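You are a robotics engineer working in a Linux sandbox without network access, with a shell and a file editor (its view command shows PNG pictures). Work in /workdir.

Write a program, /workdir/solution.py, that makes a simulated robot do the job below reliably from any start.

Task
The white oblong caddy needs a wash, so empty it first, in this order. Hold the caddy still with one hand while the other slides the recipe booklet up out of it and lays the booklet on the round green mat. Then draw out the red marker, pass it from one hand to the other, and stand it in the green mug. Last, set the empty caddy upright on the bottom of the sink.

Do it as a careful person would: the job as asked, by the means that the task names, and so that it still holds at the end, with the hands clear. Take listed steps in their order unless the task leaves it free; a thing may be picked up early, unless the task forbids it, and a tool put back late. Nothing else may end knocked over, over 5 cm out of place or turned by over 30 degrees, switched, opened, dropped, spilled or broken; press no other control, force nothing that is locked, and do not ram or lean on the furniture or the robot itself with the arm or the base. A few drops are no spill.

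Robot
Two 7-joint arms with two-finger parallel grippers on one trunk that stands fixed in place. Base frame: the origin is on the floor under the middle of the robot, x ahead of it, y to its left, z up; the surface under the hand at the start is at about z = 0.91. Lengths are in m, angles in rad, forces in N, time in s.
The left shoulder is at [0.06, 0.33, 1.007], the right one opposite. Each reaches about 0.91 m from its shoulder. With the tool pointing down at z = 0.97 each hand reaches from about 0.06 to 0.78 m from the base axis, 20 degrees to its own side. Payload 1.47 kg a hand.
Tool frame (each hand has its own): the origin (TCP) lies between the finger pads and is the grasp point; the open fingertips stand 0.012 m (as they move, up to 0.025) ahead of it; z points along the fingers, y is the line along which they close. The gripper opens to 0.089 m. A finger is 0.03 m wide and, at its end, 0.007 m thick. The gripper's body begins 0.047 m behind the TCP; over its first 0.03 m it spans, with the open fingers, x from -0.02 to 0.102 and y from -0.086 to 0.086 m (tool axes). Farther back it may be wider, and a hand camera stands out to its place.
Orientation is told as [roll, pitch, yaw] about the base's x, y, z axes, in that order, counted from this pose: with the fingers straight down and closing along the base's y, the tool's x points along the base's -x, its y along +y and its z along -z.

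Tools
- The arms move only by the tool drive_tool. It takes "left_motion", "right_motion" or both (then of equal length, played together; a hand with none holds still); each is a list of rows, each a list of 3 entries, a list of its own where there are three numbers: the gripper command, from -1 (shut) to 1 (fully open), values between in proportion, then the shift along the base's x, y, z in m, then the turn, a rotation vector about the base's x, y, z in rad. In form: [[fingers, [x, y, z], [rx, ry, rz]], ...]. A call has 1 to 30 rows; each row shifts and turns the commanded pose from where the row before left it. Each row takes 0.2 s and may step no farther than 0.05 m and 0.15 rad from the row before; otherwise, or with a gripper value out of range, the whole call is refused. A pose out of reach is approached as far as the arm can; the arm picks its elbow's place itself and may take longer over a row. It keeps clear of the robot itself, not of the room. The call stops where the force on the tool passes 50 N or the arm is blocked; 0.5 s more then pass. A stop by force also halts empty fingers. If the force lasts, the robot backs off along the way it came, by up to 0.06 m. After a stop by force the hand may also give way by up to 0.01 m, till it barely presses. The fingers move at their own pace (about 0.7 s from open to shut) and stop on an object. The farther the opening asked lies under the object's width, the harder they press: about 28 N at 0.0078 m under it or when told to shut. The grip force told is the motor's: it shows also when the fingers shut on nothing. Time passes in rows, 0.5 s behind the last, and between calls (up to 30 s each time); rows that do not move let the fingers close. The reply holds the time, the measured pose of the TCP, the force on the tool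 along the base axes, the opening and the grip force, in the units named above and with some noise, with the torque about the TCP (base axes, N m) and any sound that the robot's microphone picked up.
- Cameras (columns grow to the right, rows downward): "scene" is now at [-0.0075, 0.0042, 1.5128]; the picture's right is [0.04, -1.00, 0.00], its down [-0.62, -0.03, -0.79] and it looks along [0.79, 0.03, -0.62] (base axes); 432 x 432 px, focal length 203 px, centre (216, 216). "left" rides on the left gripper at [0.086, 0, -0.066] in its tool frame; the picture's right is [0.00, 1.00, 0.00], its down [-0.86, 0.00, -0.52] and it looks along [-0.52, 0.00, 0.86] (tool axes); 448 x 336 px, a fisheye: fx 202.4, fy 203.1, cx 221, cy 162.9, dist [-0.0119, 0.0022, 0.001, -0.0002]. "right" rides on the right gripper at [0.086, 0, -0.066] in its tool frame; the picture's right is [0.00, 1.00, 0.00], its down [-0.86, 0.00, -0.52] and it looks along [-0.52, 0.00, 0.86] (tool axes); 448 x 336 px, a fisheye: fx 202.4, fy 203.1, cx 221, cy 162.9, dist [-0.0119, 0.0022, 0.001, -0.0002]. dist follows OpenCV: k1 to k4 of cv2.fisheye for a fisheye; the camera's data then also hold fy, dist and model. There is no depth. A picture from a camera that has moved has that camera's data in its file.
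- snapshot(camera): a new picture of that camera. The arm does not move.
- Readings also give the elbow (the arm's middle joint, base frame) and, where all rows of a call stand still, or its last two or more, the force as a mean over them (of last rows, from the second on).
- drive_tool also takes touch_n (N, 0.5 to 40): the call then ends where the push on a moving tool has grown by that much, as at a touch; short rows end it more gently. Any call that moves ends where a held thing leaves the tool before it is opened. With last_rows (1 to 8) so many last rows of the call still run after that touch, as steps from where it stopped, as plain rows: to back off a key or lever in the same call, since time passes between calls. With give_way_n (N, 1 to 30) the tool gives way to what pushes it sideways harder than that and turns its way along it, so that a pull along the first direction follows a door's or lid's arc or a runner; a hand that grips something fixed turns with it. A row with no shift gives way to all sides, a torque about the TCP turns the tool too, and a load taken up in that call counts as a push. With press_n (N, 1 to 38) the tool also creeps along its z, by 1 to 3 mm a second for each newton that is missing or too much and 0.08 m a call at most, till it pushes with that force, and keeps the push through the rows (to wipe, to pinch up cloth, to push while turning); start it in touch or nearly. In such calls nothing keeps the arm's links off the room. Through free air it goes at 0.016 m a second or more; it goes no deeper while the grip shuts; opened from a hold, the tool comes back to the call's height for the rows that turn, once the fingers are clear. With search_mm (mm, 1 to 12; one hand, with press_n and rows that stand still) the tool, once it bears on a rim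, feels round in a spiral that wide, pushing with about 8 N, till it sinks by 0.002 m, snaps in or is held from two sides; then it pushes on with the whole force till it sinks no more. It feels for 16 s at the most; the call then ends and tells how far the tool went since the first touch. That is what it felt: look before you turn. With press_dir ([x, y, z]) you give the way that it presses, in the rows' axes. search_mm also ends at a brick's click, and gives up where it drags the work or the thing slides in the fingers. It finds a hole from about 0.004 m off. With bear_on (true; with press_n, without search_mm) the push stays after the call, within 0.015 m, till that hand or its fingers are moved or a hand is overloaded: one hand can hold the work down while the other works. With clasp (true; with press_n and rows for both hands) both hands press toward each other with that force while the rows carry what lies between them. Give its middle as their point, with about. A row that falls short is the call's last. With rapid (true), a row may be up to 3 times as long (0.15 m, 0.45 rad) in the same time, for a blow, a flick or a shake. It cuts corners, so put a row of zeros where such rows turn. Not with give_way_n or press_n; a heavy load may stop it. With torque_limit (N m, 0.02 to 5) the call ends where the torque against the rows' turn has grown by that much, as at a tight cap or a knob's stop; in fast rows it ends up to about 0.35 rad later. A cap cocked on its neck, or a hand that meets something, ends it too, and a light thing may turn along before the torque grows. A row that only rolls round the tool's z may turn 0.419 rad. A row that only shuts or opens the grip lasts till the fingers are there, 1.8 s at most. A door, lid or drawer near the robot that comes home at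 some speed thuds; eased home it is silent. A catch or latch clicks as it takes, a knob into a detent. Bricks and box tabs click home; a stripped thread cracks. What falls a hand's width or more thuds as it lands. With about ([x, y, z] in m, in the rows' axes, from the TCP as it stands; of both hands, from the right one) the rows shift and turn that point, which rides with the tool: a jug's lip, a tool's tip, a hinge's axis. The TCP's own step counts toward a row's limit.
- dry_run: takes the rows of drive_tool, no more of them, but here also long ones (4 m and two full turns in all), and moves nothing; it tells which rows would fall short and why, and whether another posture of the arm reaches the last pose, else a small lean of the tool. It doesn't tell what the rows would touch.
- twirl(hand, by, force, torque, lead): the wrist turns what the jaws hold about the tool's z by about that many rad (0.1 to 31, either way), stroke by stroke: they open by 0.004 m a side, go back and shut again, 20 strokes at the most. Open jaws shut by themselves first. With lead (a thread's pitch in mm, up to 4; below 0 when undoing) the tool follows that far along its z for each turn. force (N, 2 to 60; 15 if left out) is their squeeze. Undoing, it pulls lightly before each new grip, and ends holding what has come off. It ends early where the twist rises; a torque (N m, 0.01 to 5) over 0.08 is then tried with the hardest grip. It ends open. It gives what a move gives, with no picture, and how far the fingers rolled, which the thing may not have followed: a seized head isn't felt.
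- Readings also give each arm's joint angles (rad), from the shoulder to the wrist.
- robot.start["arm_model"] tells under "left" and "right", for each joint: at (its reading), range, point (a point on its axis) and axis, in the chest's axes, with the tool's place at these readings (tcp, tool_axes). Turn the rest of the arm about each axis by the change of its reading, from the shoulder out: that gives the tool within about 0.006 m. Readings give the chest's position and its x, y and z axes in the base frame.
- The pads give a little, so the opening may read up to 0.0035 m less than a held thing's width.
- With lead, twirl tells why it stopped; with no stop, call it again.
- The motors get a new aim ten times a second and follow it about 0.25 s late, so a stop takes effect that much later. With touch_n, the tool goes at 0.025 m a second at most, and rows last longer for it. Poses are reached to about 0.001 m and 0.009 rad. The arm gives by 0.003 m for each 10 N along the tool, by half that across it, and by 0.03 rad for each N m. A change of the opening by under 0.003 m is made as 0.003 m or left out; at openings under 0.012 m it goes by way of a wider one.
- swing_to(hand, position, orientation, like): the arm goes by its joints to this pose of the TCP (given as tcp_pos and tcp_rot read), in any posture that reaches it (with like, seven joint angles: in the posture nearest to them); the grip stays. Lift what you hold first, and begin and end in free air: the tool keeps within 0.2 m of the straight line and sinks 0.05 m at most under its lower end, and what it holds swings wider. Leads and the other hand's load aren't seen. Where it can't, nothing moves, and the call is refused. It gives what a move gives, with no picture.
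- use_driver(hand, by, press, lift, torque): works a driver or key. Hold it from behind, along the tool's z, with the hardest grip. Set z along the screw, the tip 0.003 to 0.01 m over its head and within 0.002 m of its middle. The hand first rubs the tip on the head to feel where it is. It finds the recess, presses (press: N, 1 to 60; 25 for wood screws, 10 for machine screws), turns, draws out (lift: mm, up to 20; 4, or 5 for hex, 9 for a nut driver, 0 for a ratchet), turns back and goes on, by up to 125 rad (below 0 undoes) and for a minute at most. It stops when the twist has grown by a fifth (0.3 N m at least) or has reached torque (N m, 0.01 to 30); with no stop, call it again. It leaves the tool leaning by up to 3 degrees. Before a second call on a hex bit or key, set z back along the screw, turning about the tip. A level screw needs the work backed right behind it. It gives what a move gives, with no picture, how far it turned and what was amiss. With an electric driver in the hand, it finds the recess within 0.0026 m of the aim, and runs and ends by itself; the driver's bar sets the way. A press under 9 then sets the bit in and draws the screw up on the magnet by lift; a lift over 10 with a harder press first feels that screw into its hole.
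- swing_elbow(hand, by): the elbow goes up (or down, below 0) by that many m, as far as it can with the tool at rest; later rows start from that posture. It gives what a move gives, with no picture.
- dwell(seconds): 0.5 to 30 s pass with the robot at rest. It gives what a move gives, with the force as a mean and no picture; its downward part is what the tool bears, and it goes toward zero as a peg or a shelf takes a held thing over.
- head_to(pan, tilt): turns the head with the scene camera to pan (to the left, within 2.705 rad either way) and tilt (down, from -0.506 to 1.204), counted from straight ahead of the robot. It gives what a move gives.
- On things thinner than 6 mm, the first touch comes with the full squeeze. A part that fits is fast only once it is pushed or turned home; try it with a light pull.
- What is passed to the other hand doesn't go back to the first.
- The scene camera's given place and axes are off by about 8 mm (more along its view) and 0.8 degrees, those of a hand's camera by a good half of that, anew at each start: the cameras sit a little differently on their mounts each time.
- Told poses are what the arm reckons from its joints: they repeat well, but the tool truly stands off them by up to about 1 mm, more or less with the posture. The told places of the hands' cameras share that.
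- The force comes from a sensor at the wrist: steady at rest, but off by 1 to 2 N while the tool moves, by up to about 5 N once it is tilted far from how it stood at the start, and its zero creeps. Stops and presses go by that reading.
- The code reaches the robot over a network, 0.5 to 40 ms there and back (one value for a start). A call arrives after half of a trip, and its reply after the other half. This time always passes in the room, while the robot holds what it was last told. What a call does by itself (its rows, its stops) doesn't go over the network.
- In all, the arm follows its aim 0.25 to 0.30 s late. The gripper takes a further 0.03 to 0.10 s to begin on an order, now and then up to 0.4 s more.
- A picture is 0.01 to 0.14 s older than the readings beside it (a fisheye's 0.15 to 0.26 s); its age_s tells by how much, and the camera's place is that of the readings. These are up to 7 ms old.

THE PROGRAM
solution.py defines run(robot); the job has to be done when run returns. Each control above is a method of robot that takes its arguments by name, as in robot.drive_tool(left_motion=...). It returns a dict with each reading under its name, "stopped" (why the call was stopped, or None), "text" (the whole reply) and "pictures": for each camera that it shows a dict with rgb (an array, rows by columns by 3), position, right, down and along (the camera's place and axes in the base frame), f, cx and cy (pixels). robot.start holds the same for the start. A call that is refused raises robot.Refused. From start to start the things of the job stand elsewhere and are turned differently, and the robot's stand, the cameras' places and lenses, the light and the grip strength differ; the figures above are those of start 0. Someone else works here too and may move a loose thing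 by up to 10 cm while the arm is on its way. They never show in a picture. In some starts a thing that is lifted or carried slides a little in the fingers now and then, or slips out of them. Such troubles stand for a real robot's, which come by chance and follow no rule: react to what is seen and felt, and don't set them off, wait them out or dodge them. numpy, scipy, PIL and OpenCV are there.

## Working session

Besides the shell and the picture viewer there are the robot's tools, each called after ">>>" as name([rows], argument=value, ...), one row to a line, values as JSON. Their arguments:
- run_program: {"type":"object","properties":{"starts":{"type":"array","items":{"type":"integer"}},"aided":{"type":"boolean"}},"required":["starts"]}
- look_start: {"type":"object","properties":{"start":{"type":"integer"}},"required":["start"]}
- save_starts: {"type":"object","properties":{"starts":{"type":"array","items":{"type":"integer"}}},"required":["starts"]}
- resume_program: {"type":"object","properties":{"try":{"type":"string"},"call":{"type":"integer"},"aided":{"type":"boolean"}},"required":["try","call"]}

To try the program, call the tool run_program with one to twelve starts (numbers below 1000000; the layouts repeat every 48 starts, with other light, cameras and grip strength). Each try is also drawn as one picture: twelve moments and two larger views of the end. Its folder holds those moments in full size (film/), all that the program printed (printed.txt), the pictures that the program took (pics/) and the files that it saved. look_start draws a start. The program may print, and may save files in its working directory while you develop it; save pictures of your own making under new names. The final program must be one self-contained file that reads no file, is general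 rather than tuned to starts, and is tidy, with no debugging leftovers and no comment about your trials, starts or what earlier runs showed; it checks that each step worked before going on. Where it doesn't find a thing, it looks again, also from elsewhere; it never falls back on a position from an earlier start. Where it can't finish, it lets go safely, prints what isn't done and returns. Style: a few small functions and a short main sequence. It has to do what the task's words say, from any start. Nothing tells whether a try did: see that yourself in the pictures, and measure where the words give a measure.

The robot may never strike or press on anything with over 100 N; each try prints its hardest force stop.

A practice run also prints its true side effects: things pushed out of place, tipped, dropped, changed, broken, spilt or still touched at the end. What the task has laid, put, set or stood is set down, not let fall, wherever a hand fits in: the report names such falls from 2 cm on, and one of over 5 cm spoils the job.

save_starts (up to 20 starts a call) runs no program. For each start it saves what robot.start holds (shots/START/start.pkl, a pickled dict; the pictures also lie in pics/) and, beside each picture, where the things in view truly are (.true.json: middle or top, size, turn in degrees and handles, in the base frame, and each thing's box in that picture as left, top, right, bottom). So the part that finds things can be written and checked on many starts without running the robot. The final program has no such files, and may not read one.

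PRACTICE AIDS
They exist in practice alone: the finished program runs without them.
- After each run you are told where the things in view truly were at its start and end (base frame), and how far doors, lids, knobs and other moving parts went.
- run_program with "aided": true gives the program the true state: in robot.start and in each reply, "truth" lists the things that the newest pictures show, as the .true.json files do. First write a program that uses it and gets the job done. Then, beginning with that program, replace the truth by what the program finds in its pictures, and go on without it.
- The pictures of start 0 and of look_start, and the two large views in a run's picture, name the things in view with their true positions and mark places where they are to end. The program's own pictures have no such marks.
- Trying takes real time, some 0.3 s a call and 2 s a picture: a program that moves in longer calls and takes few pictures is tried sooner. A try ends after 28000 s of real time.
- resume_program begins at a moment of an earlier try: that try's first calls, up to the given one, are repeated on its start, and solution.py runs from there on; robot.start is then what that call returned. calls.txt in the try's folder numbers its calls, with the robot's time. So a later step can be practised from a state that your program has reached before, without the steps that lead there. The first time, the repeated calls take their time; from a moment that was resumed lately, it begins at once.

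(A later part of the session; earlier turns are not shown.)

View /workdir/v/m0.png

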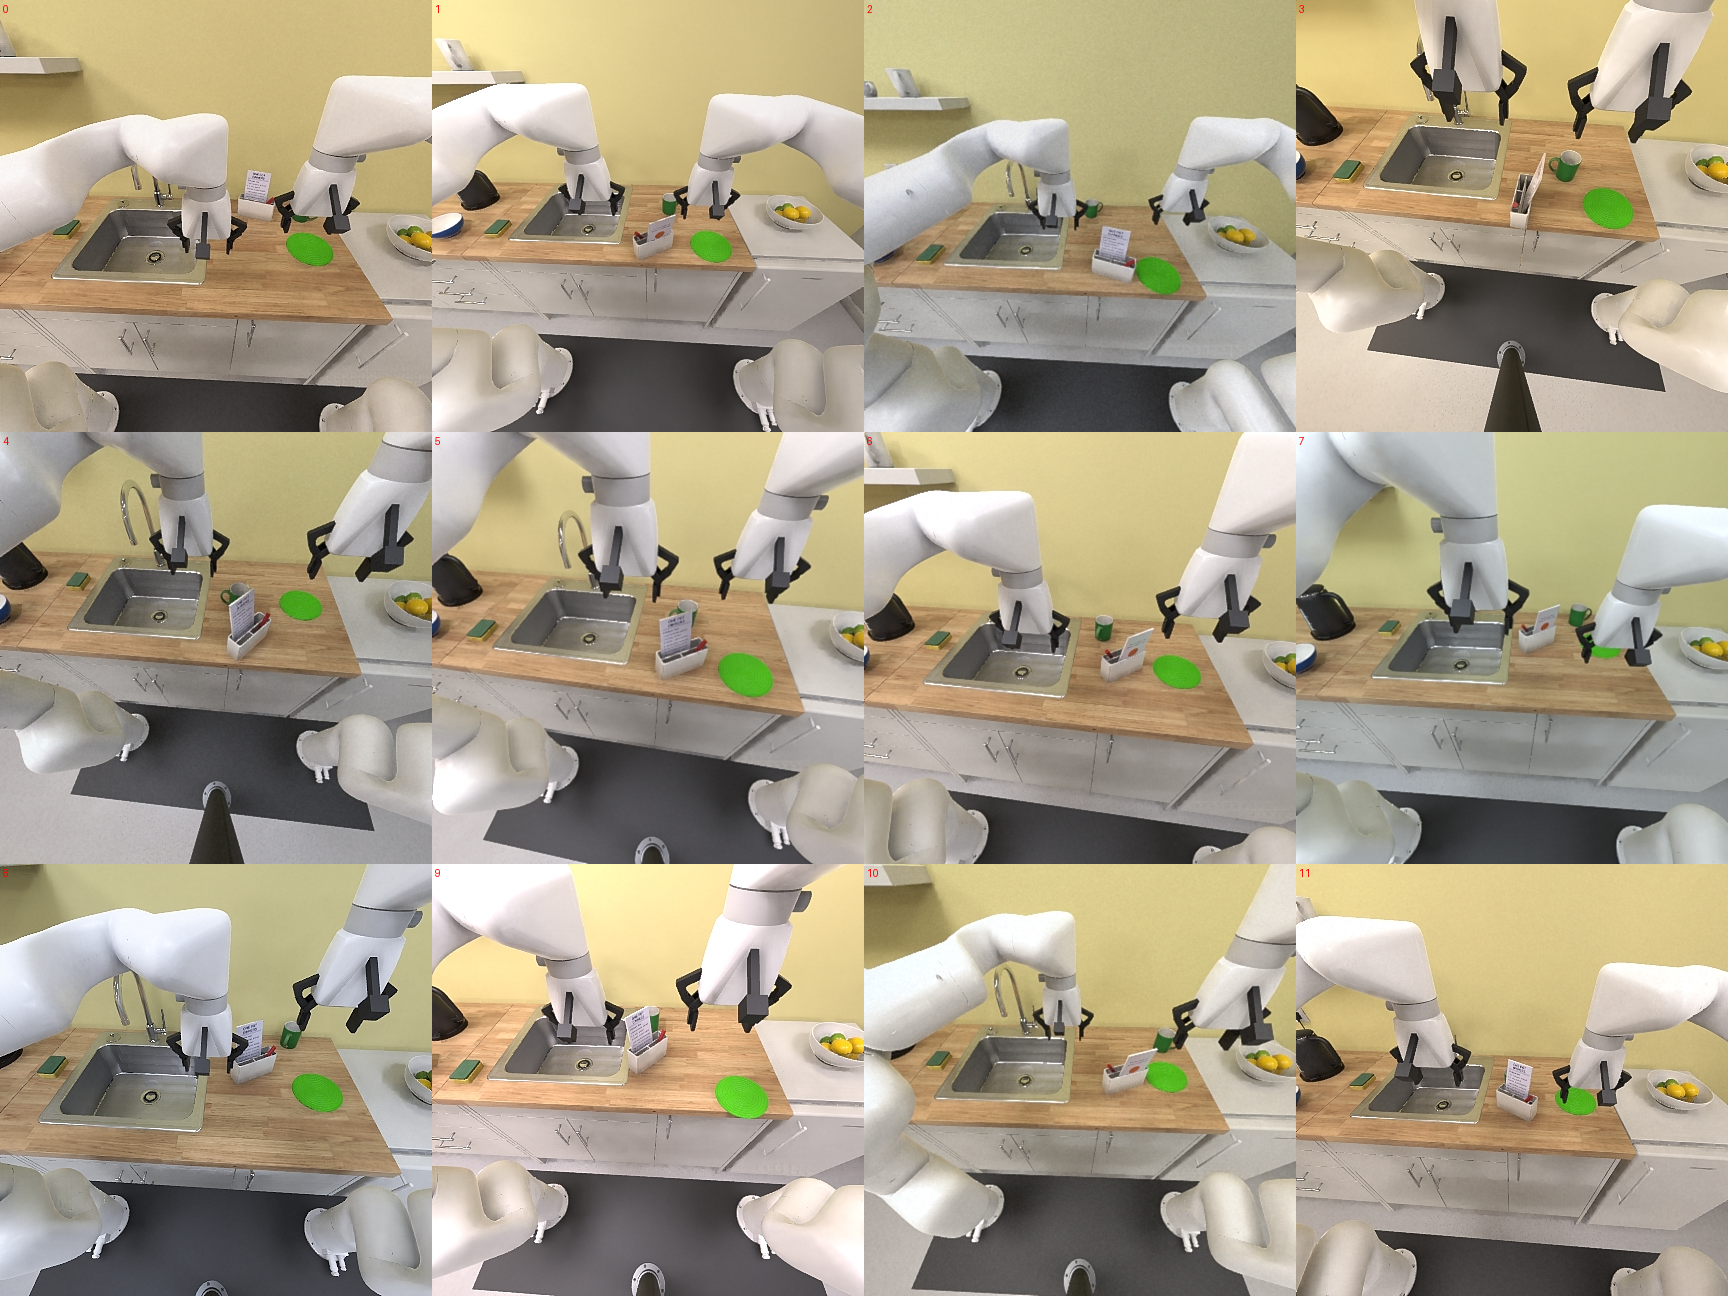

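```bash
cd /workdir; cat > lay.py <<'E'
import json,pickle,glob
ALL={}
for s in range(48):
    T={}
    for f in glob.glob(f'shots/{s}/pics/*.true.json'):
        for t in json.load(open(f))['things']:
            T[t['name']+('_goal' if 'top' in t else '')]=t
    ALL[s]=T
    d=pickle.load(open(f'shots/{s}/start.pkl','rb'))
    o=f'{s:2d} '
    for n in ['white recipe caddy','recipe booklet','marker cap','mug_goal','green trivet_goal','sink bowl inside_goal']:
        if n not in T: o+='| - ';continue
        t=T[n]; c=t.get('centre',t.get('top'))
        o+=f"|{n[:4]} {c[0]:.3f} {c[1]:6.3f} y{t.get('yaw',0):4.0f} "
    print(o, d['left_tcp_pos'], d['right_tcp_pos'])
pickle.dump(ALL,open('all.pkl','wb'))
import collections
S=collections.defaultdict(collections.Counter)
for f in glob.glob(f'shots/*/pics/*.true.json'):
    for t in json.load(open(f))['things']: S[t['name']][(tuple(t.get('size',[])),t.get('tilt'),tuple(t.get('foot_top_z',[])))]+=1
for k,v in S.items(): print(k,dict(v))
for k,v in ALL[4].items(): print(v)
for k,v in ALL[8].items(): print(v)
E
python3 lay.py
```

```text
 0 |whit 0.771 -0.155 y-107 |reci 0.797 -0.151 y-107 |mark 0.740 -0.206 y-107 |mug_ 0.759 -0.368 y-135 |gree 0.562 -0.350 y  90 |sink 0.602  0.325 y -90  [0.3184, 0.0364, 1.1598] [0.3429, -0.1898, 1.2106]
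 1 |whit 0.457  0.006 y 119 |reci 0.442 -0.016 y 119 |mark 0.442  0.064 y 119 |mug_ 0.725 -0.074 y -54 |gree 0.488 -0.250 y  90 |sink 0.702  0.425 y -90  [0.3542, 0.1675, 1.2098] [0.369, -0.1312, 1.1929]
 2 |whit 0.422 -0.107 y-106 |reci 0.448 -0.102 y-106 |mark 0.392 -0.158 y-106 |mug_ 0.836 -0.025 y -70 |gree 0.424 -0.300 y  90 |sink 0.652  0.375 y -90  [0.3818, 0.0883, 1.2006] [0.4168, -0.2615, 1.203]
 3 |whit 0.351  0.011 y 174 |reci 0.361 -0.013 y 174 |mark 0.295  0.031 y 175 |mug_ 0.532 -0.149 y  88 |gree 0.391 -0.300 y  90 |sink 0.602  0.375 y -90  [0.3009, 0.1109, 1.2832] [0.2952, -0.1243, 1.2709]
 4 |whit 0.375 -0.069 y -41 |reci 0.381 -0.043 y -41 |mark 0.409 -0.118 y -40 | - |gree 0.599 -0.300 y  90 |sink 0.602  0.375 y -90  [0.3782, 0.1022, 1.2097] [0.3325, -0.2059, 1.2524]
 5 |whit 0.397 -0.026 y -58 |reci 0.411 -0.003 y -58 |mark 0.415 -0.083 y -58 | - |gree 0.402 -0.250 y  90 |sink 0.602  0.425 y -90  [0.3031, 0.104, 1.2713] [0.3676, -0.1346, 1.2451]
 6 |whit 0.580 -0.086 y 126 |reci 0.568 -0.110 y 126 |mark 0.558 -0.031 y 126 |mug_ 0.791 -0.008 y 158 |gree 0.606 -0.300 y  90 |sink 0.652  0.375 y -90  [0.3581, 0.1586, 1.2026] [0.3519, -0.172, 1.2695]
 7 |whit 0.719 -0.059 y 125 |reci 0.707 -0.082 y 125 |mark 0.698 -0.003 y 125 |mug_ 0.910 -0.270 y -80 |gree 0.734 -0.350 y  90 |sink 0.702  0.325 y -90  [0.3095, 0.086, 1.2901] [0.3441, -0.1883, 1.1923]
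 8 |whit 0.544 -0.115 y -61 |reci 0.559 -0.093 y -61 |mark 0.560 -0.172 y -61 |mug_ 0.742 -0.294 y 150 |gree 0.466 -0.350 y  90 |sink 0.502  0.325 y -90  [0.3177, 0.0349, 1.1638] [0.336, -0.2012, 1.2757]
 9 |whit 0.557  0.035 y -41 |reci 0.564  0.060 y -41 |mark 0.591 -0.015 y -40 |mug_ 0.768  0.035 y  66 |gree 0.403 -0.300 y  90 |sink 0.652  0.375 y -90  [0.3569, 0.1611, 1.1922] [0.3016, -0.1079, 1.2803]
10 |whit 0.476 -0.157 y 112 |reci 0.459 -0.177 y 112 |mark 0.469 -0.098 y 112 |mug_ 0.718 -0.375 y-115 |gree 0.531 -0.350 y  90 |sink 0.602  0.325 y -90  [0.4581, 0.0661, 1.1646] [0.3058, -0.2439, 1.2625]
11 |whit 0.561  0.011 y-118 |reci 0.587  0.011 y-118 |mark 0.521 -0.033 y-118 | - |gree 0.637 -0.250 y  90 |sink 0.702  0.425 y -90  [0.3434, 0.1889, 1.2369] [0.357, -0.1617, 1.186]
12 |whit 0.734 -0.147 y   8 |reci 0.719 -0.125 y   8 | - |mug_ 0.834 -0.288 y  88 |gree 0.545 -0.300 y  90 |sink 0.602  0.375 y -90  [0.3724, 0.1207, 1.2232] [0.2761, -0.162, 1.2926]
13 |whit 0.414 -0.040 y-164 |reci 0.432 -0.059 y-164 |mark 0.354 -0.042 y-164 |mug_ 0.723 -0.013 y  87 |gree 0.534 -0.350 y  90 |sink 0.652  0.325 y -90  [0.3564, 0.1621, 1.2279] [0.3612, -0.1515, 1.2323]
14 |whit 0.424  0.081 y  10 |reci 0.408  0.102 y  10 |mark 0.483  0.077 y  10 |mug_ 0.619  0.059 y-119 |gree 0.500 -0.282 y  90 |sink 0.652  0.425 y -90  [0.3147, 0.2328, 1.2377] [0.3708, -0.1274, 1.1917]
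15 |whit 0.530 -0.015 y 159 |reci 0.533 -0.041 y 159 |mark 0.481  0.019 y 160 | - |gree 0.592 -0.350 y  90 |sink 0.602  0.325 y -90  [0.3586, 0.1572, 1.2261] [0.2885, -0.1396, 1.2839]
16 |whit 0.756 -0.047 y  87 |reci 0.732 -0.058 y  87 | - |mug_ 0.732 -0.228 y-134 |gree 0.518 -0.350 y  90 |sink 0.502  0.325 y -90  [0.2996, 0.115, 1.2662] [0.3398, -0.1951, 1.1943]
17 |whit 0.668 -0.107 y 118 |reci 0.653 -0.129 y 118 |mark 0.653 -0.049 y 119 |mug_ 0.916 -0.323 y -15 |gree 0.750 -0.300 y  90 |sink 0.702  0.375 y -90  [0.2986, 0.1166, 1.2799] [0.3457, -0.1821, 1.1894]
18 |whit 0.447 -0.059 y 122 |reci 0.433 -0.081 y 122 |mark 0.429 -0.002 y 122 |mug_ 0.692 -0.140 y-136 |gree 0.606 -0.350 y  90 |sink 0.652  0.325 y -90  [0.3719, 0.1229, 1.2048] [0.3353, -0.2026, 1.2783]
19 |whit 0.459  0.005 y-122 |reci 0.485  0.003 y-122 |mark 0.416 -0.036 y-122 |mug_ 0.865 -0.186 y-138 |gree 0.631 -0.300 y  90 |sink 0.652  0.375 y -90  [0.3517, 0.1718, 1.2478] [0.2778, -0.1599, 1.2872]
20 |whit 0.500 -0.050 y-109 |reci 0.526 -0.046 y-109 |mark 0.467 -0.099 y-109 |mug_ 0.850 -0.051 y -97 |gree 0.533 -0.250 y  90 |sink 0.602  0.425 y -90  [0.3045, 0.0995, 1.2737] [0.352, -0.1714, 1.1972]
21 |whit 0.402 -0.118 y  -7 |reci 0.393 -0.093 y  -7 |mark 0.458 -0.140 y  -7 |mug_ 0.645 -0.154 y -39 |gree 0.357 -0.300 y  90 |sink 0.602  0.375 y -90  [0.3864, 0.0631, 1.2117] [0.4154, -0.2738, 1.2109]
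22 |whit 0.438 -0.116 y-144 |reci 0.462 -0.128 y-144 |mark 0.383 -0.138 y-144 |mug_ 0.640  0.038 y   1 |gree 0.558 -0.300 y  90 |sink 0.652  0.375 y -90  [0.3705, 0.1264, 1.195] [0.2754, -0.1647, 1.2869]
23 |whit 0.550 -0.091 y -68 |reci 0.568 -0.071 y -68 |mark 0.558 -0.150 y -68 |mug_ 0.771 -0.066 y  70 |gree 0.515 -0.350 y  90 |sink 0.602  0.325 y -90  [0.3074, 0.0922, 1.2877] [0.3227, -0.2217, 1.2468]
24 |whit 0.379  0.006 y  -9 |reci 0.371  0.031 y  -9 |mark 0.434 -0.018 y  -9 |mug_ 0.613 -0.032 y  98 |gree 0.405 -0.350 y  90 |sink 0.602  0.325 y -90  [0.3575, 0.1597, 1.2525] [0.3553, -0.1646, 1.2558]
25 |whit 0.538 -0.044 y  61 |reci 0.512 -0.043 y  61 |mark 0.579 -0.001 y  61 |mug_ 0.888 -0.202 y 171 |gree 0.672 -0.300 y  90 |sink 0.652  0.375 y -90  [0.2978, 0.1179, 1.2859] [0.3374, -0.1991, 1.2277]
26 |whit 0.590  0.026 y-179 |reci 0.603  0.000 y-179 |mark 0.532  0.035 y 180 |mug_ 0.511 -0.166 y  49 |gree 0.415 -0.350 y  90 |sink 0.652  0.325 y -90  [0.3524, 0.1713, 1.2687] [0.3001, -0.1121, 1.2787]
27 |whit 0.534  0.020 y  -1 |reci 0.522  0.044 y  -1 |mark 0.592  0.005 y   0 |mug_ 0.741 -0.209 y-114 |gree 0.437 -0.300 y  90 |sink 0.652  0.375 y -90  [0.3493, 0.1769, 1.215] [0.2987, -0.1163, 1.265]
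28 |whit 0.434 -0.005 y  30 |reci 0.412  0.009 y  30 |mark 0.491  0.011 y  30 |mug_ 0.725 -0.079 y  -3 |gree 0.597 -0.300 y  90 |sink 0.602  0.375 y -90  [0.3017, 0.108, 1.2931] [0.3652, -0.1409, 1.2444]
29 |whit 0.619 -0.068 y-170 |reci 0.635 -0.089 y-170 |mark 0.560 -0.064 y-170 |mug_ 0.819 -0.052 y-175 |gree 0.613 -0.350 y  90 |sink 0.602  0.325 y -90  [0.3814, 0.0879, 1.2121] [0.3595, -0.1548, 1.2573]
30 |whit 0.579  0.051 y  -1 |reci 0.567  0.075 y  -1 |mark 0.636  0.035 y  -1 |mug_ 0.790 -0.028 y-105 |gree 0.646 -0.250 y  90 |sink 0.652  0.425 y -90  [0.3351, 0.2023, 1.2103] [0.3075, -0.0903, 1.2696]
31 |whit 0.600 -0.067 y -53 |reci 0.612 -0.043 y -53 |mark 0.623 -0.122 y -53 |mug_ 0.823 -0.037 y-110 |gree 0.660 -0.300 y  90 |sink 0.652  0.375 y -90  [0.3637, 0.1449, 1.193] [0.2926, -0.1313, 1.2845]
32 |whit 0.505 -0.036 y-175 |reci 0.519 -0.058 y-175 |mark 0.446 -0.027 y-174 |mug_ 0.833  0.018 y 144 |gree 0.500 -0.211 y  90 |sink 0.652  0.425 y -90  [0.3454, 0.1849, 1.1847] [0.3557, -0.164, 1.2511]
33 |whit 0.430  0.058 y -86 |reci 0.453  0.071 y -86 |mark 0.419 -0.001 y -86 |mug_ 0.770 -0.010 y  95 |gree 0.606 -0.250 y  90 |sink 0.702  0.425 y -90  [0.3479, 0.1795, 1.214] [0.3652, -0.1415, 1.2352]
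34 |whit 0.510  0.098 y   1 |reci 0.497  0.121 y   1 |mark 0.568  0.085 y   1 |mug_ 0.696  0.043 y-155 |gree 0.500 -0.207 y  90 |sink 0.652  0.425 y -90  [0.3193, 0.2266, 1.1876] [0.3114, -0.076, 1.285]
35 |whit 0.434 -0.019 y-143 |reci 0.458 -0.031 y-143 |mark 0.379 -0.042 y-143 |mug_ 0.807 -0.024 y-167 |gree 0.528 -0.300 y  90 |sink 0.552  0.375 y -90  [0.2954, 0.1237, 1.2626] [0.3709, -0.1244, 1.185]
36 |whit 0.506  0.036 y  36 |reci 0.482  0.048 y  36 |mark 0.561  0.058 y  36 |mug_ 0.818 -0.271 y-143 |gree 0.619 -0.250 y  90 |sink 0.652  0.425 y -90  [0.2976, 0.1189, 1.2871] [0.3015, -0.1072, 1.2642]
37 |whit 0.454  0.092 y-136 |reci 0.479  0.082 y-136 |mark 0.401  0.062 y-136 |mug_ 0.704  0.013 y 107 |gree 0.418 -0.250 y  90 |sink 0.602  0.425 y -90  [0.2567, 0.1923, 1.2432] [0.3853, -0.0704, 1.1984]
38 |whit 0.373 -0.062 y 161 |reci 0.377 -0.088 y 161 |mark 0.323 -0.029 y 161 |mug_ 0.635 -0.186 y  90 |gree 0.498 -0.350 y  90 |sink 0.602  0.325 y -90  [0.3125, 0.0692, 1.2509] [0.3516, -0.1714, 1.2699]
39 |whit 0.601 -0.142 y -98 |reci 0.626 -0.133 y -98 |mark 0.579 -0.197 y -98 |mug_ 0.771 -0.010 y 176 |gree 0.535 -0.350 y  90 |sink 0.602  0.325 y -90  [0.3719, 0.1227, 1.1958] [0.3476, -0.1803, 1.1947]
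40 |whit 0.675 -0.003 y -88 |reci 0.698  0.010 y -88 |mark 0.662 -0.061 y -88 | - |gree 0.634 -0.300 y  90 |sink 0.602  0.375 y -90  [0.2964, 0.1221, 1.2763] [0.3752, -0.1115, 1.2345]
41 |whit 0.551  0.028 y  27 |reci 0.530  0.044 y  27 |mark 0.609  0.041 y  27 |mug_ 0.838 -0.197 y -72 |gree 0.670 -0.300 y  90 |sink 0.652  0.375 y -90  [0.3614, 0.1511, 1.2057] [0.3621, -0.1488, 1.2575]
42 |whit 0.402  0.018 y -94 |reci 0.426  0.028 y -94 |mark 0.383 -0.039 y -94 |mug_ 0.698 -0.057 y -39 |gree 0.484 -0.300 y  90 |sink 0.602  0.375 y -90  [0.3703, 0.1266, 1.1926] [0.3009, -0.11, 1.2582]
43 |whit 0.430 -0.097 y-137 |reci 0.455 -0.106 y-137 |mark 0.378 -0.126 y-137 |mug_ 0.740 -0.195 y  72 |gree 0.500 -0.307 y  90 |sink 0.652  0.325 y -90  [0.3807, 0.0913, 1.2165] [0.3413, -0.1912, 1.2308]
44 |whit 0.551  0.078 y -84 |reci 0.573  0.092 y -84 |mark 0.542  0.018 y -84 | - |gree 0.465 -0.250 y  90 |sink 0.652  0.425 y -90  [0.3461, 0.1837, 1.2317] [0.3815, -0.0876, 1.2294]
45 |whit 0.574 -0.079 y 128 |reci 0.563 -0.103 y 128 |mark 0.550 -0.024 y 128 |mug_ 0.830 -0.271 y 165 |gree 0.530 -0.300 y  90 |sink 0.652  0.375 y -90  [0.3654, 0.1397, 1.25] [0.3459, -0.1834, 1.2144]
46 |whit 0.482  0.037 y  10 |reci 0.466  0.058 y  10 |mark 0.541  0.033 y  10 |mug_ 0.669  0.046 y 162 |gree 0.508 -0.300 y  90 |sink 0.702  0.375 y -90  [0.2856, 0.1454, 1.2802] [0.3675, -0.1348, 1.2501]
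47 |whit 0.431 -0.183 y  83 |reci 0.406 -0.192 y  83 |mark 0.453 -0.127 y  83 |mug_ 0.666  0.044 y-127 |gree 0.575 -0.300 y  90 |sink 0.652  0.375 y -90  [0.3126, 0.0685, 1.2421] [0.4347, -0.2372, 1.1821]
white recipe caddy {((0.165, 0.058, 0.094), 0, (0.91, 1.004)): 132, ((0.165, 0.058, 0.094), 3, (0.91, 1.007)): 3, ((0.165, 0.058, 0.094), 1, (0.91, 1.007)): 9}
recipe booklet {((0.105, 0.006, 0.205), 11, (0.916, 1.118)): 132, ((0.105, 0.006, 0.205), 15, (0.917, 1.117)): 3, ((0.105, 0.006, 0.205), 11, (0.917, 1.121)): 6, ((0.105, 0.006, 0.205), 12, (0.917, 1.12)): 3}
green trivet {((0.13, 0.13), None, ()): 144}
mug {((0.051, 0.051), None, ()): 126, ((0.116, 0.078, 0.095), 0, (0.91, 1.005)): 39}
sink bowl inside {((0.436, 0.346), None, ()): 144}
marker cap {((0.015, 0.015, 0.049), 32, (0.987, 1.036)): 126, ((0.015, 0.015, 0.049), 33, (0.988, 1.039)): 3, ((0.015, 0.015, 0.049), 33, (0.987, 1.037)): 6, ((0.015, 0.015, 0.049), 33, (0.988, 1.037)): 3}
silicone trivet {((0.179, 0.179, 0.006), 0, (0.91, 0.916)): 96}
tap spout {((), None, ()): 21}
red marker {((0.013, 0.013, 0.102), 32, (0.915, 1.008)): 33}
{'name': 'white recipe caddy', 'centre': [0.375, -0.069, 0.957], 'size': [0.165, 0.058, 0.094], 'yaw': -41.0, 'tilt': 0, 'foot_top_z': [0.91, 1.004], 'box': [86, 60, 169, 161]}
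{'name': 'recipe booklet', 'centre': [0.381, -0.043, 1.017], 'size': [0.105, 0.006, 0.205], 'yaw': -41.0, 'tilt': 11, 'foot_top_z': [0.916, 1.118], 'box': [90, 85, 149, 199]}
{'name': 'green trivet', 'top': [0.599, -0.3, 0.916], 'size': [0.13, 0.13], 'yaw': 90.0}
{'name': 'red marker', 'centre': [0.386, -0.097, 0.962], 'size': [0.013, 0.013, 0.102], 'yaw': -40.0, 'tilt': 32, 'foot_top_z': [0.915, 1.008], 'box': [99, 111, 114, 133]}
{'name': 'sink bowl inside', 'top': [0.602, 0.375, 0.74], 'size': [0.436, 0.346], 'yaw': -90.0}
{'name': 'marker cap', 'centre': [0.409, -0.118, 1.012], 'size': [0.015, 0.015, 0.049], 'yaw': -40.0, 'tilt': 32, 'foot_top_z': [0.987, 1.036], 'box': [81, 127, 104, 155]}
{'name': 'mug', 'centre': [0.564, -0.012, 0.957], 'size': [0.116, 0.078, 0.095], 'yaw': 90.0, 'tilt': 0, 'foot_top_z': [0.91, 1.005], 'handles': [[0.564, 0.042, 0.965]], 'box': [137, 169, 195, 225]}
{'name': 'silicone trivet', 'centre': [0.599, -0.3, 0.913], 'size': [0.179, 0.179, 0.006], 'yaw': 90.0, 'tilt': 0, 'foot_top_z': [0.91, 0.916], 'box': [57, 162, 108, 214]}
{'name': 'white recipe caddy', 'centre': [0.544, -0.115, 0.957], 'size': [0.165, 0.058, 0.094], 'yaw': -61.0, 'tilt': 0, 'foot_top_z': [0.91, 1.004], 'box': [110, 186, 192, 243]}
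{'name': 'recipe booklet', 'centre': [0.559, -0.093, 1.017], 'size': [0.105, 0.006, 0.205], 'yaw': -61.0, 'tilt': 11, 'foot_top_z': [0.916, 1.118], 'box': [119, 225, 185, 311]}
{'name': 'green trivet', 'top': [0.466, -0.35, 0.916], 'size': [0.13, 0.13], 'yaw': 90.0}
{'name': 'mug', 'top': [0.742, -0.294, 0.917], 'size': [0.051, 0.051], 'yaw': 150.0}
{'name': 'sink bowl inside', 'top': [0.502, 0.325, 0.74], 'size': [0.436, 0.346], 'yaw': -90.0}
{'name': 'marker cap', 'centre': [0.56, -0.172, 1.012], 'size': [0.015, 0.015, 0.049], 'yaw': -61.0, 'tilt': 32, 'foot_top_z': [0.987, 1.036]}
{'name': 'silicone trivet', 'centre': [0.466, -0.35, 0.913], 'size': [0.179, 0.179, 0.006], 'yaw': 90.0, 'tilt': 0, 'foot_top_z': [0.91, 0.916], 'box': [40, 145, 95, 209]}
{'name': 'tap spout', 'centre': [0.659, 0.325, 1.182], 'handles': [[0.547, 0.325, 1.146]], 'moves': 'turns', 'axis': [0.0, 0.0, 1.0], 'pivot': [0.737, 0.325, 1.002], 'now': 0.0, 'shut_open': [0.0, 60.0], 'box': [363, 265, 394, 298]}
```

View /workdir/v/m1.png

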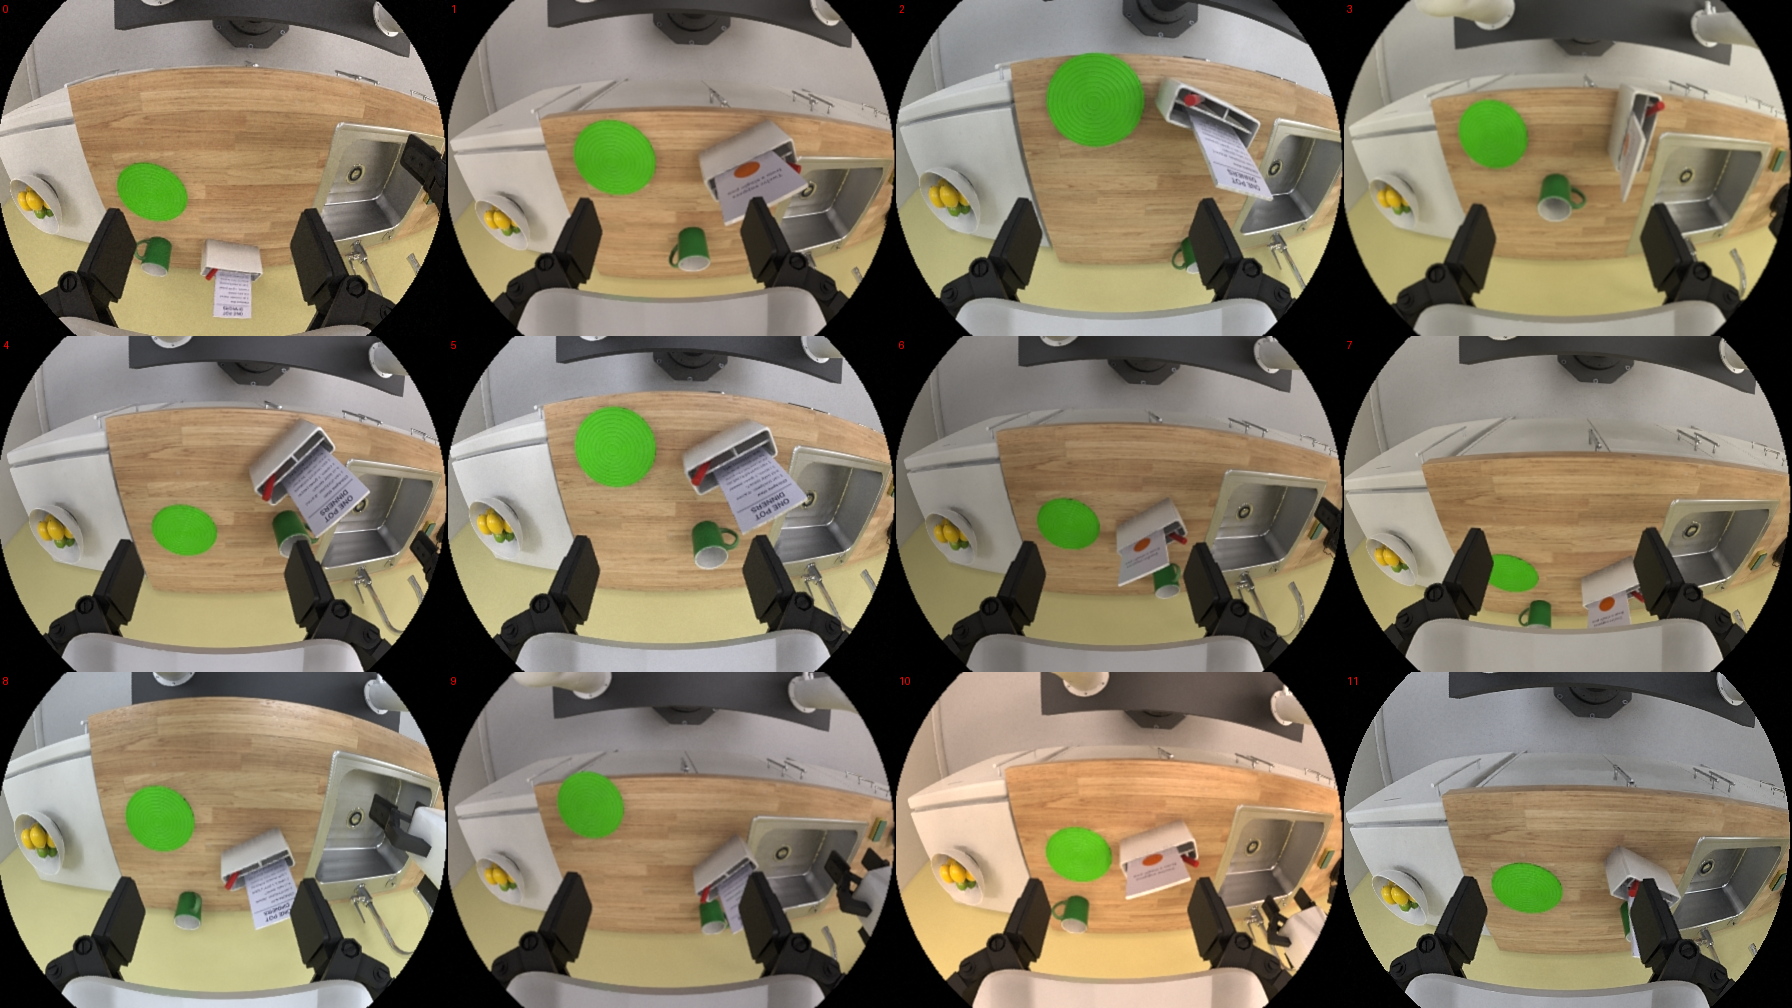

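```bash
cd /workdir; cat > crop.py <<'E'
import sys,pickle,numpy as np,json
from PIL import Image,ImageDraw
ims=[]
for s,cam in [(2,'right'),(3,'right'),(4,'right'),(5,'right'),(21,'right'),(38,'right'),(3,'left'),(24,'left'),(47,'right'),(42,'left'),(14,'left'),(37,'left')]:
    d=pickle.load(open(f'shots/{s}/start.pkl','rb'))
    T={t['name']:t for t in json.load(open(f'shots/{s}/pics/000_{cam}.true.json'))['things']}
    b=T['white recipe caddy']['box']; cx,cy=(b[0]+b[2])//2,(b[1]+b[3])//2+15
    im=Image.fromarray(d['pictures'][cam]['rgb']).crop((cx-80,cy-80,cx+80,cy+80)).resize((480,480),Image.BICUBIC); ImageDraw.Draw(im).text((3,3),str(s)+cam,fill=(255,0,0)); ims.append(im)
nc=4
w,h=ims[0].size
M=Image.new('RGB',(w*nc,h*((len(ims)+nc-1)//nc)))
for i,im in enumerate(ims): M.paste(im,((i%nc)*w,(i//nc)*h))
M.save('v/m2.png')
E
python3 crop.py
```

```text
(no output)
```

View /workdir/v/m2.png

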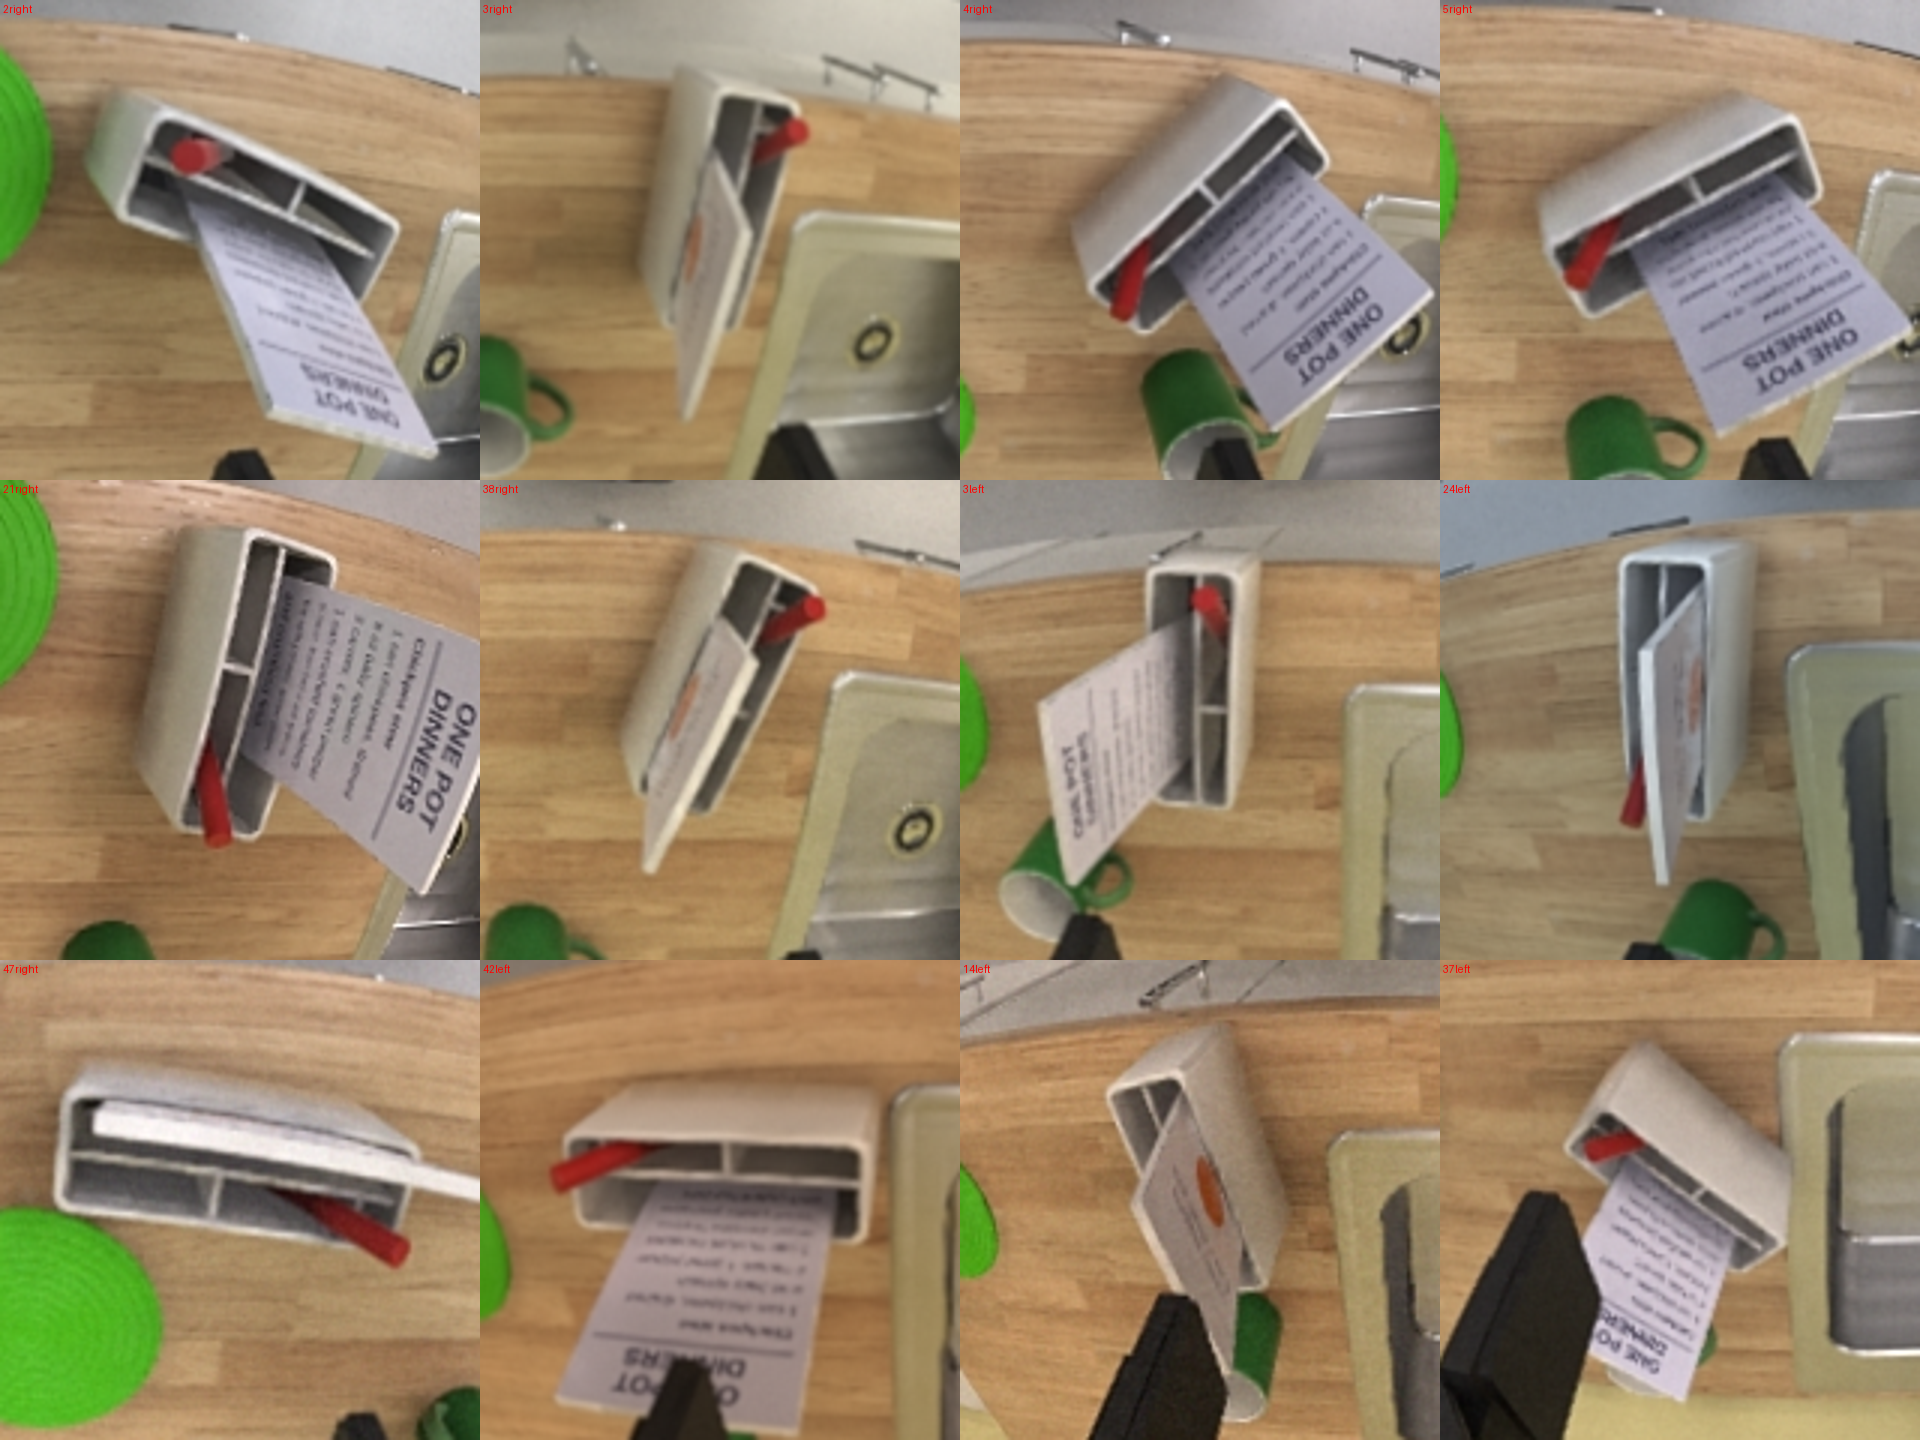

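```bash
cd /workdir; cat > kin0.py <<'E'
import pickle,numpy as np
from scipy.spatial.transform import Rotation as Rot
np.set_printoptions(precision=4,suppress=True,linewidth=150)
def fk(m,q):
    R=np.eye(3);t=np.zeros(3);P=[];A=[]
    for p,a,q0,qi in zip(m['point'],m['axis'],m['at'],q):
        p=np.array(p);a=np.array(a);a/=np.linalg.norm(a)
        P.append(R@p+t);A.append(R@a)
        Ri=Rot.from_rotvec(a*(qi-q0)).as_matrix()
        t=R@(p-Ri@p)+t;R=R@Ri
    return np.array(P),np.array(A),R@m['tcp']+t,R@np.array(m['tool_axes']).T
for s in (0,7):
  d=pickle.load(open(f'shots/{s}/start.pkl','rb'))
  for h in ('left','right'):
    P,A,t,R=fk(d['arm_model'][h],np.zeros(7))
    print(h);print(np.c_[P,A]);print(t);print(R)
import json
ALL=pickle.load(open('all.pkl','rb'))
for s in range(48):
    T=ALL[s];c=T['white recipe caddy']
    if c['tilt'] or c['foot_top_z'][1]>1.005: print(s,c,T['sink bowl inside_goal'])
E
python3 kin0.py
cat > solution.py <<'E'
import numpy as np, time, pickle
from scipy.spatial.transform import Rotation as Rot
R0=np.diag([-1.,1,-1])
def rot(r,h): return Rot.from_euler('xyz',r[h+'_tcp_rot']).as_matrix()@R0
class S: pass
def go(robot,tg,grip):
    r=S.r; rows={}; n=1
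    for h,(p,R) in tg.items():
        dp=np.array(p)-r[h+'_tcp_pos']; dr=Rot.from_matrix(R@rot(r,h).T).as_rotvec(); rows[h]=(dp,dr)
        n=max(n,int(np.ceil(max(np.linalg.norm(dp)/0.04,np.linalg.norm(dr)/0.13))))
    t=time.time()
    S.r=robot.drive_tool(**{h+'_motion':[[grip[h],(dp/n).tolist(),(dr/n).tolist()]]*n for h,(dp,dr) in rows.items()})
    print('---',n,time.time()-t,list(S.r['pictures']));print(S.r['text'])
def fr(z,x):
    z=np.array(z,float);z/=np.linalg.norm(z);x=np.array(x,float);x-=z*(x@z);x/=np.linalg.norm(x);return np.c_[x,np.cross(z,x),z]
def run(robot):
    S.r=robot.start
    print([a for a in dir(robot) if not a.startswith('_')])
    r=robot.dry_run(left_motion=[[1,[0.3,0,0],[0,0,0]],[1,[0.3,0,0],[0,0,0]]]); print(r)
    r=robot.dry_run(left_motion=[[1,[0.1,0,0],[0,0,0]]]); print(r)
    r=robot.dry_run(left_motion=[[1,[0.0,0,0],[0,0,1.5]],[1,[0.0,0,0],[0,0,1.5]],[1,[0.0,0,0],[0,0,1.5]]]); print(r)
    r=robot.dry_run(left_motion=[[1,[0.0,0,0],[0,0,-1.5]],[1,[0.0,0,0],[0,0,-1.5]],[1,[0.0,0,0],[0,0,-1.5]]]); print(r)
    r=robot.dry_run(left_motion=[[1,[0.0,-0.3,0],[0,0,0]]]); print(r)
    r=robot.dry_run(left_motion=[[1,[0.0,0,-0.4],[0,0,0]]]); print(r)
    r=robot.dry_run(left_motion=[[1,[-0.3,0,0],[0,0,0]]]); print(r)
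    go(robot,{'left':([0.35,0.35,1.25],R0),'right':([0.35,-0.35,1.25],R0)},dict(left=1,right=1))
    t=time.time();r=robot.snapshot(camera='scene');print(time.time()-t,r['text'],list(r))
    print(robot.head_to(pan=0,tilt=0.6)['text'])
    robot.snapshot(camera='scene')
    go(robot,{'left':([0.35,0.35,1.25],R0),'right':([0.40,-0.1,1.25],R0)},dict(left=1,right=1))
    robot.snapshot(camera='scene')
    try:
        r=robot.swing_to(hand='right',position=[0.4,-0.05,1.25],orientation=[1.57,0,0]);print(r['text']);S.r=r
    except robot.Refused as e: print('refused',e)
    robot.snapshot(camera='scene')
E
```

```text
left
[[ 0.06    0.33    0.      0.      0.     -1.    ]
 [ 0.06    0.33    0.     -0.0001  1.      0.    ]
 [ 0.06    0.3299  0.293  -0.0001 -0.0001 -1.    ]
 [ 0.1125  0.33    0.293   0.      1.     -0.    ]
 [ 0.0351  0.33    0.6355 -0.0001 -0.     -1.    ]
 [ 0.0351  0.33    0.6355 -0.0001  1.     -0.    ]
 [-0.0409  0.33    0.7325 -0.0001  0.     -1.    ]]
[-0.0409  0.33    0.8823]
[[-1.     -0.      0.0001]
 [ 0.     -1.     -0.    ]
 [ 0.0001 -0.      1.    ]]
right
[[ 0.06   -0.33    0.      0.      0.      1.    ]
 [ 0.06   -0.33    0.     -0.      1.      0.    ]
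 [ 0.06   -0.33    0.2931 -0.      0.      1.    ]
 [ 0.1125 -0.33    0.2931  0.0001  1.     -0.    ]
 [ 0.035  -0.3299  0.6356 -0.0001  0.0001  1.    ]
 [ 0.035  -0.3299  0.6356  0.0001  1.     -0.    ]
 [-0.041  -0.33    0.7326 -0.0001 -0.0001  1.    ]]
[-0.041  -0.33    0.8824]
[[-1.     -0.0002 -0.0001]
 [ 0.0002 -1.     -0.0001]
 [-0.0001 -0.0001  1.    ]]
left
[[ 0.06    0.33    0.      0.      0.     -1.    ]
 [ 0.06    0.33    0.     -0.0001  1.      0.    ]
 [ 0.06    0.33    0.293  -0.0001 -0.     -1.    ]
 [ 0.1125  0.33    0.293   0.      1.     -0.    ]
 [ 0.035   0.33    0.6355 -0.      0.     -1.    ]
 [ 0.035   0.33    0.6355  0.      1.      0.    ]
 [-0.0411  0.33    0.7325 -0.0001  0.0001 -1.    ]]
[-0.0411  0.33    0.8823]
[[-1.     -0.      0.0001]
 [ 0.     -1.     -0.0001]
 [ 0.0001 -0.0001  1.    ]]
right
[[ 0.06   -0.33    0.      0.      0.      1.    ]
 [ 0.06   -0.33    0.      0.0001  1.      0.    ]
 [ 0.06   -0.33    0.293   0.0001 -0.      1.    ]
 [ 0.1125 -0.33    0.293   0.      1.      0.    ]
 [ 0.035  -0.33    0.6355  0.     -0.0001  1.    ]
 [ 0.035  -0.33    0.6355  0.      1.      0.    ]
 [-0.0411 -0.3301  0.7326  0.0001 -0.0001  1.    ]]
[-0.0411 -0.3302  0.8824]
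[[-1.      0.      0.0001]
 [-0.     -1.     -0.0001]
 [ 0.0001 -0.0001  1.    ]]
9 {'name': 'white recipe caddy', 'centre': [0.557, 0.035, 0.959], 'size': [0.165, 0.058, 0.094], 'yaw': -41.0, 'tilt': 1, 'foot_top_z': [0.91, 1.007], 'box': [141, 162, 199, 245]} {'name': 'sink bowl inside', 'top': [0.652, 0.375, 0.74], 'size': [0.436, 0.346], 'yaw': -90.0}
26 {'name': 'white recipe caddy', 'centre': [0.59, 0.026, 0.959], 'size': [0.165, 0.058, 0.094], 'yaw': -179.0, 'tilt': 3, 'foot_top_z': [0.91, 1.007], 'box': [139, 156, 181, 230]} {'name': 'sink bowl inside', 'top': [0.652, 0.325, 0.74], 'size': [0.436, 0.346], 'yaw': -90.0}
37 {'name': 'white recipe caddy', 'centre': [0.454, 0.092, 0.959], 'size': [0.165, 0.058, 0.094], 'yaw': -136.0, 'tilt': 1, 'foot_top_z': [0.91, 1.007], 'box': [132, 150, 210, 229]} {'name': 'sink bowl inside', 'top': [0.602, 0.425, 0.74], 'size': [0.436, 0.346], 'yaw': -90.0}
44 {'name': 'white recipe caddy', 'centre': [0.551, 0.078, 0.959], 'size': [0.165, 0.058, 0.094], 'yaw': -84.0, 'tilt': 1, 'foot_top_z': [0.91, 1.007], 'box': [131, 173, 213, 224]} {'name': 'sink bowl inside', 'top': [0.652, 0.425, 0.74], 'size': [0.436, 0.346], 'yaw': -90.0}
```

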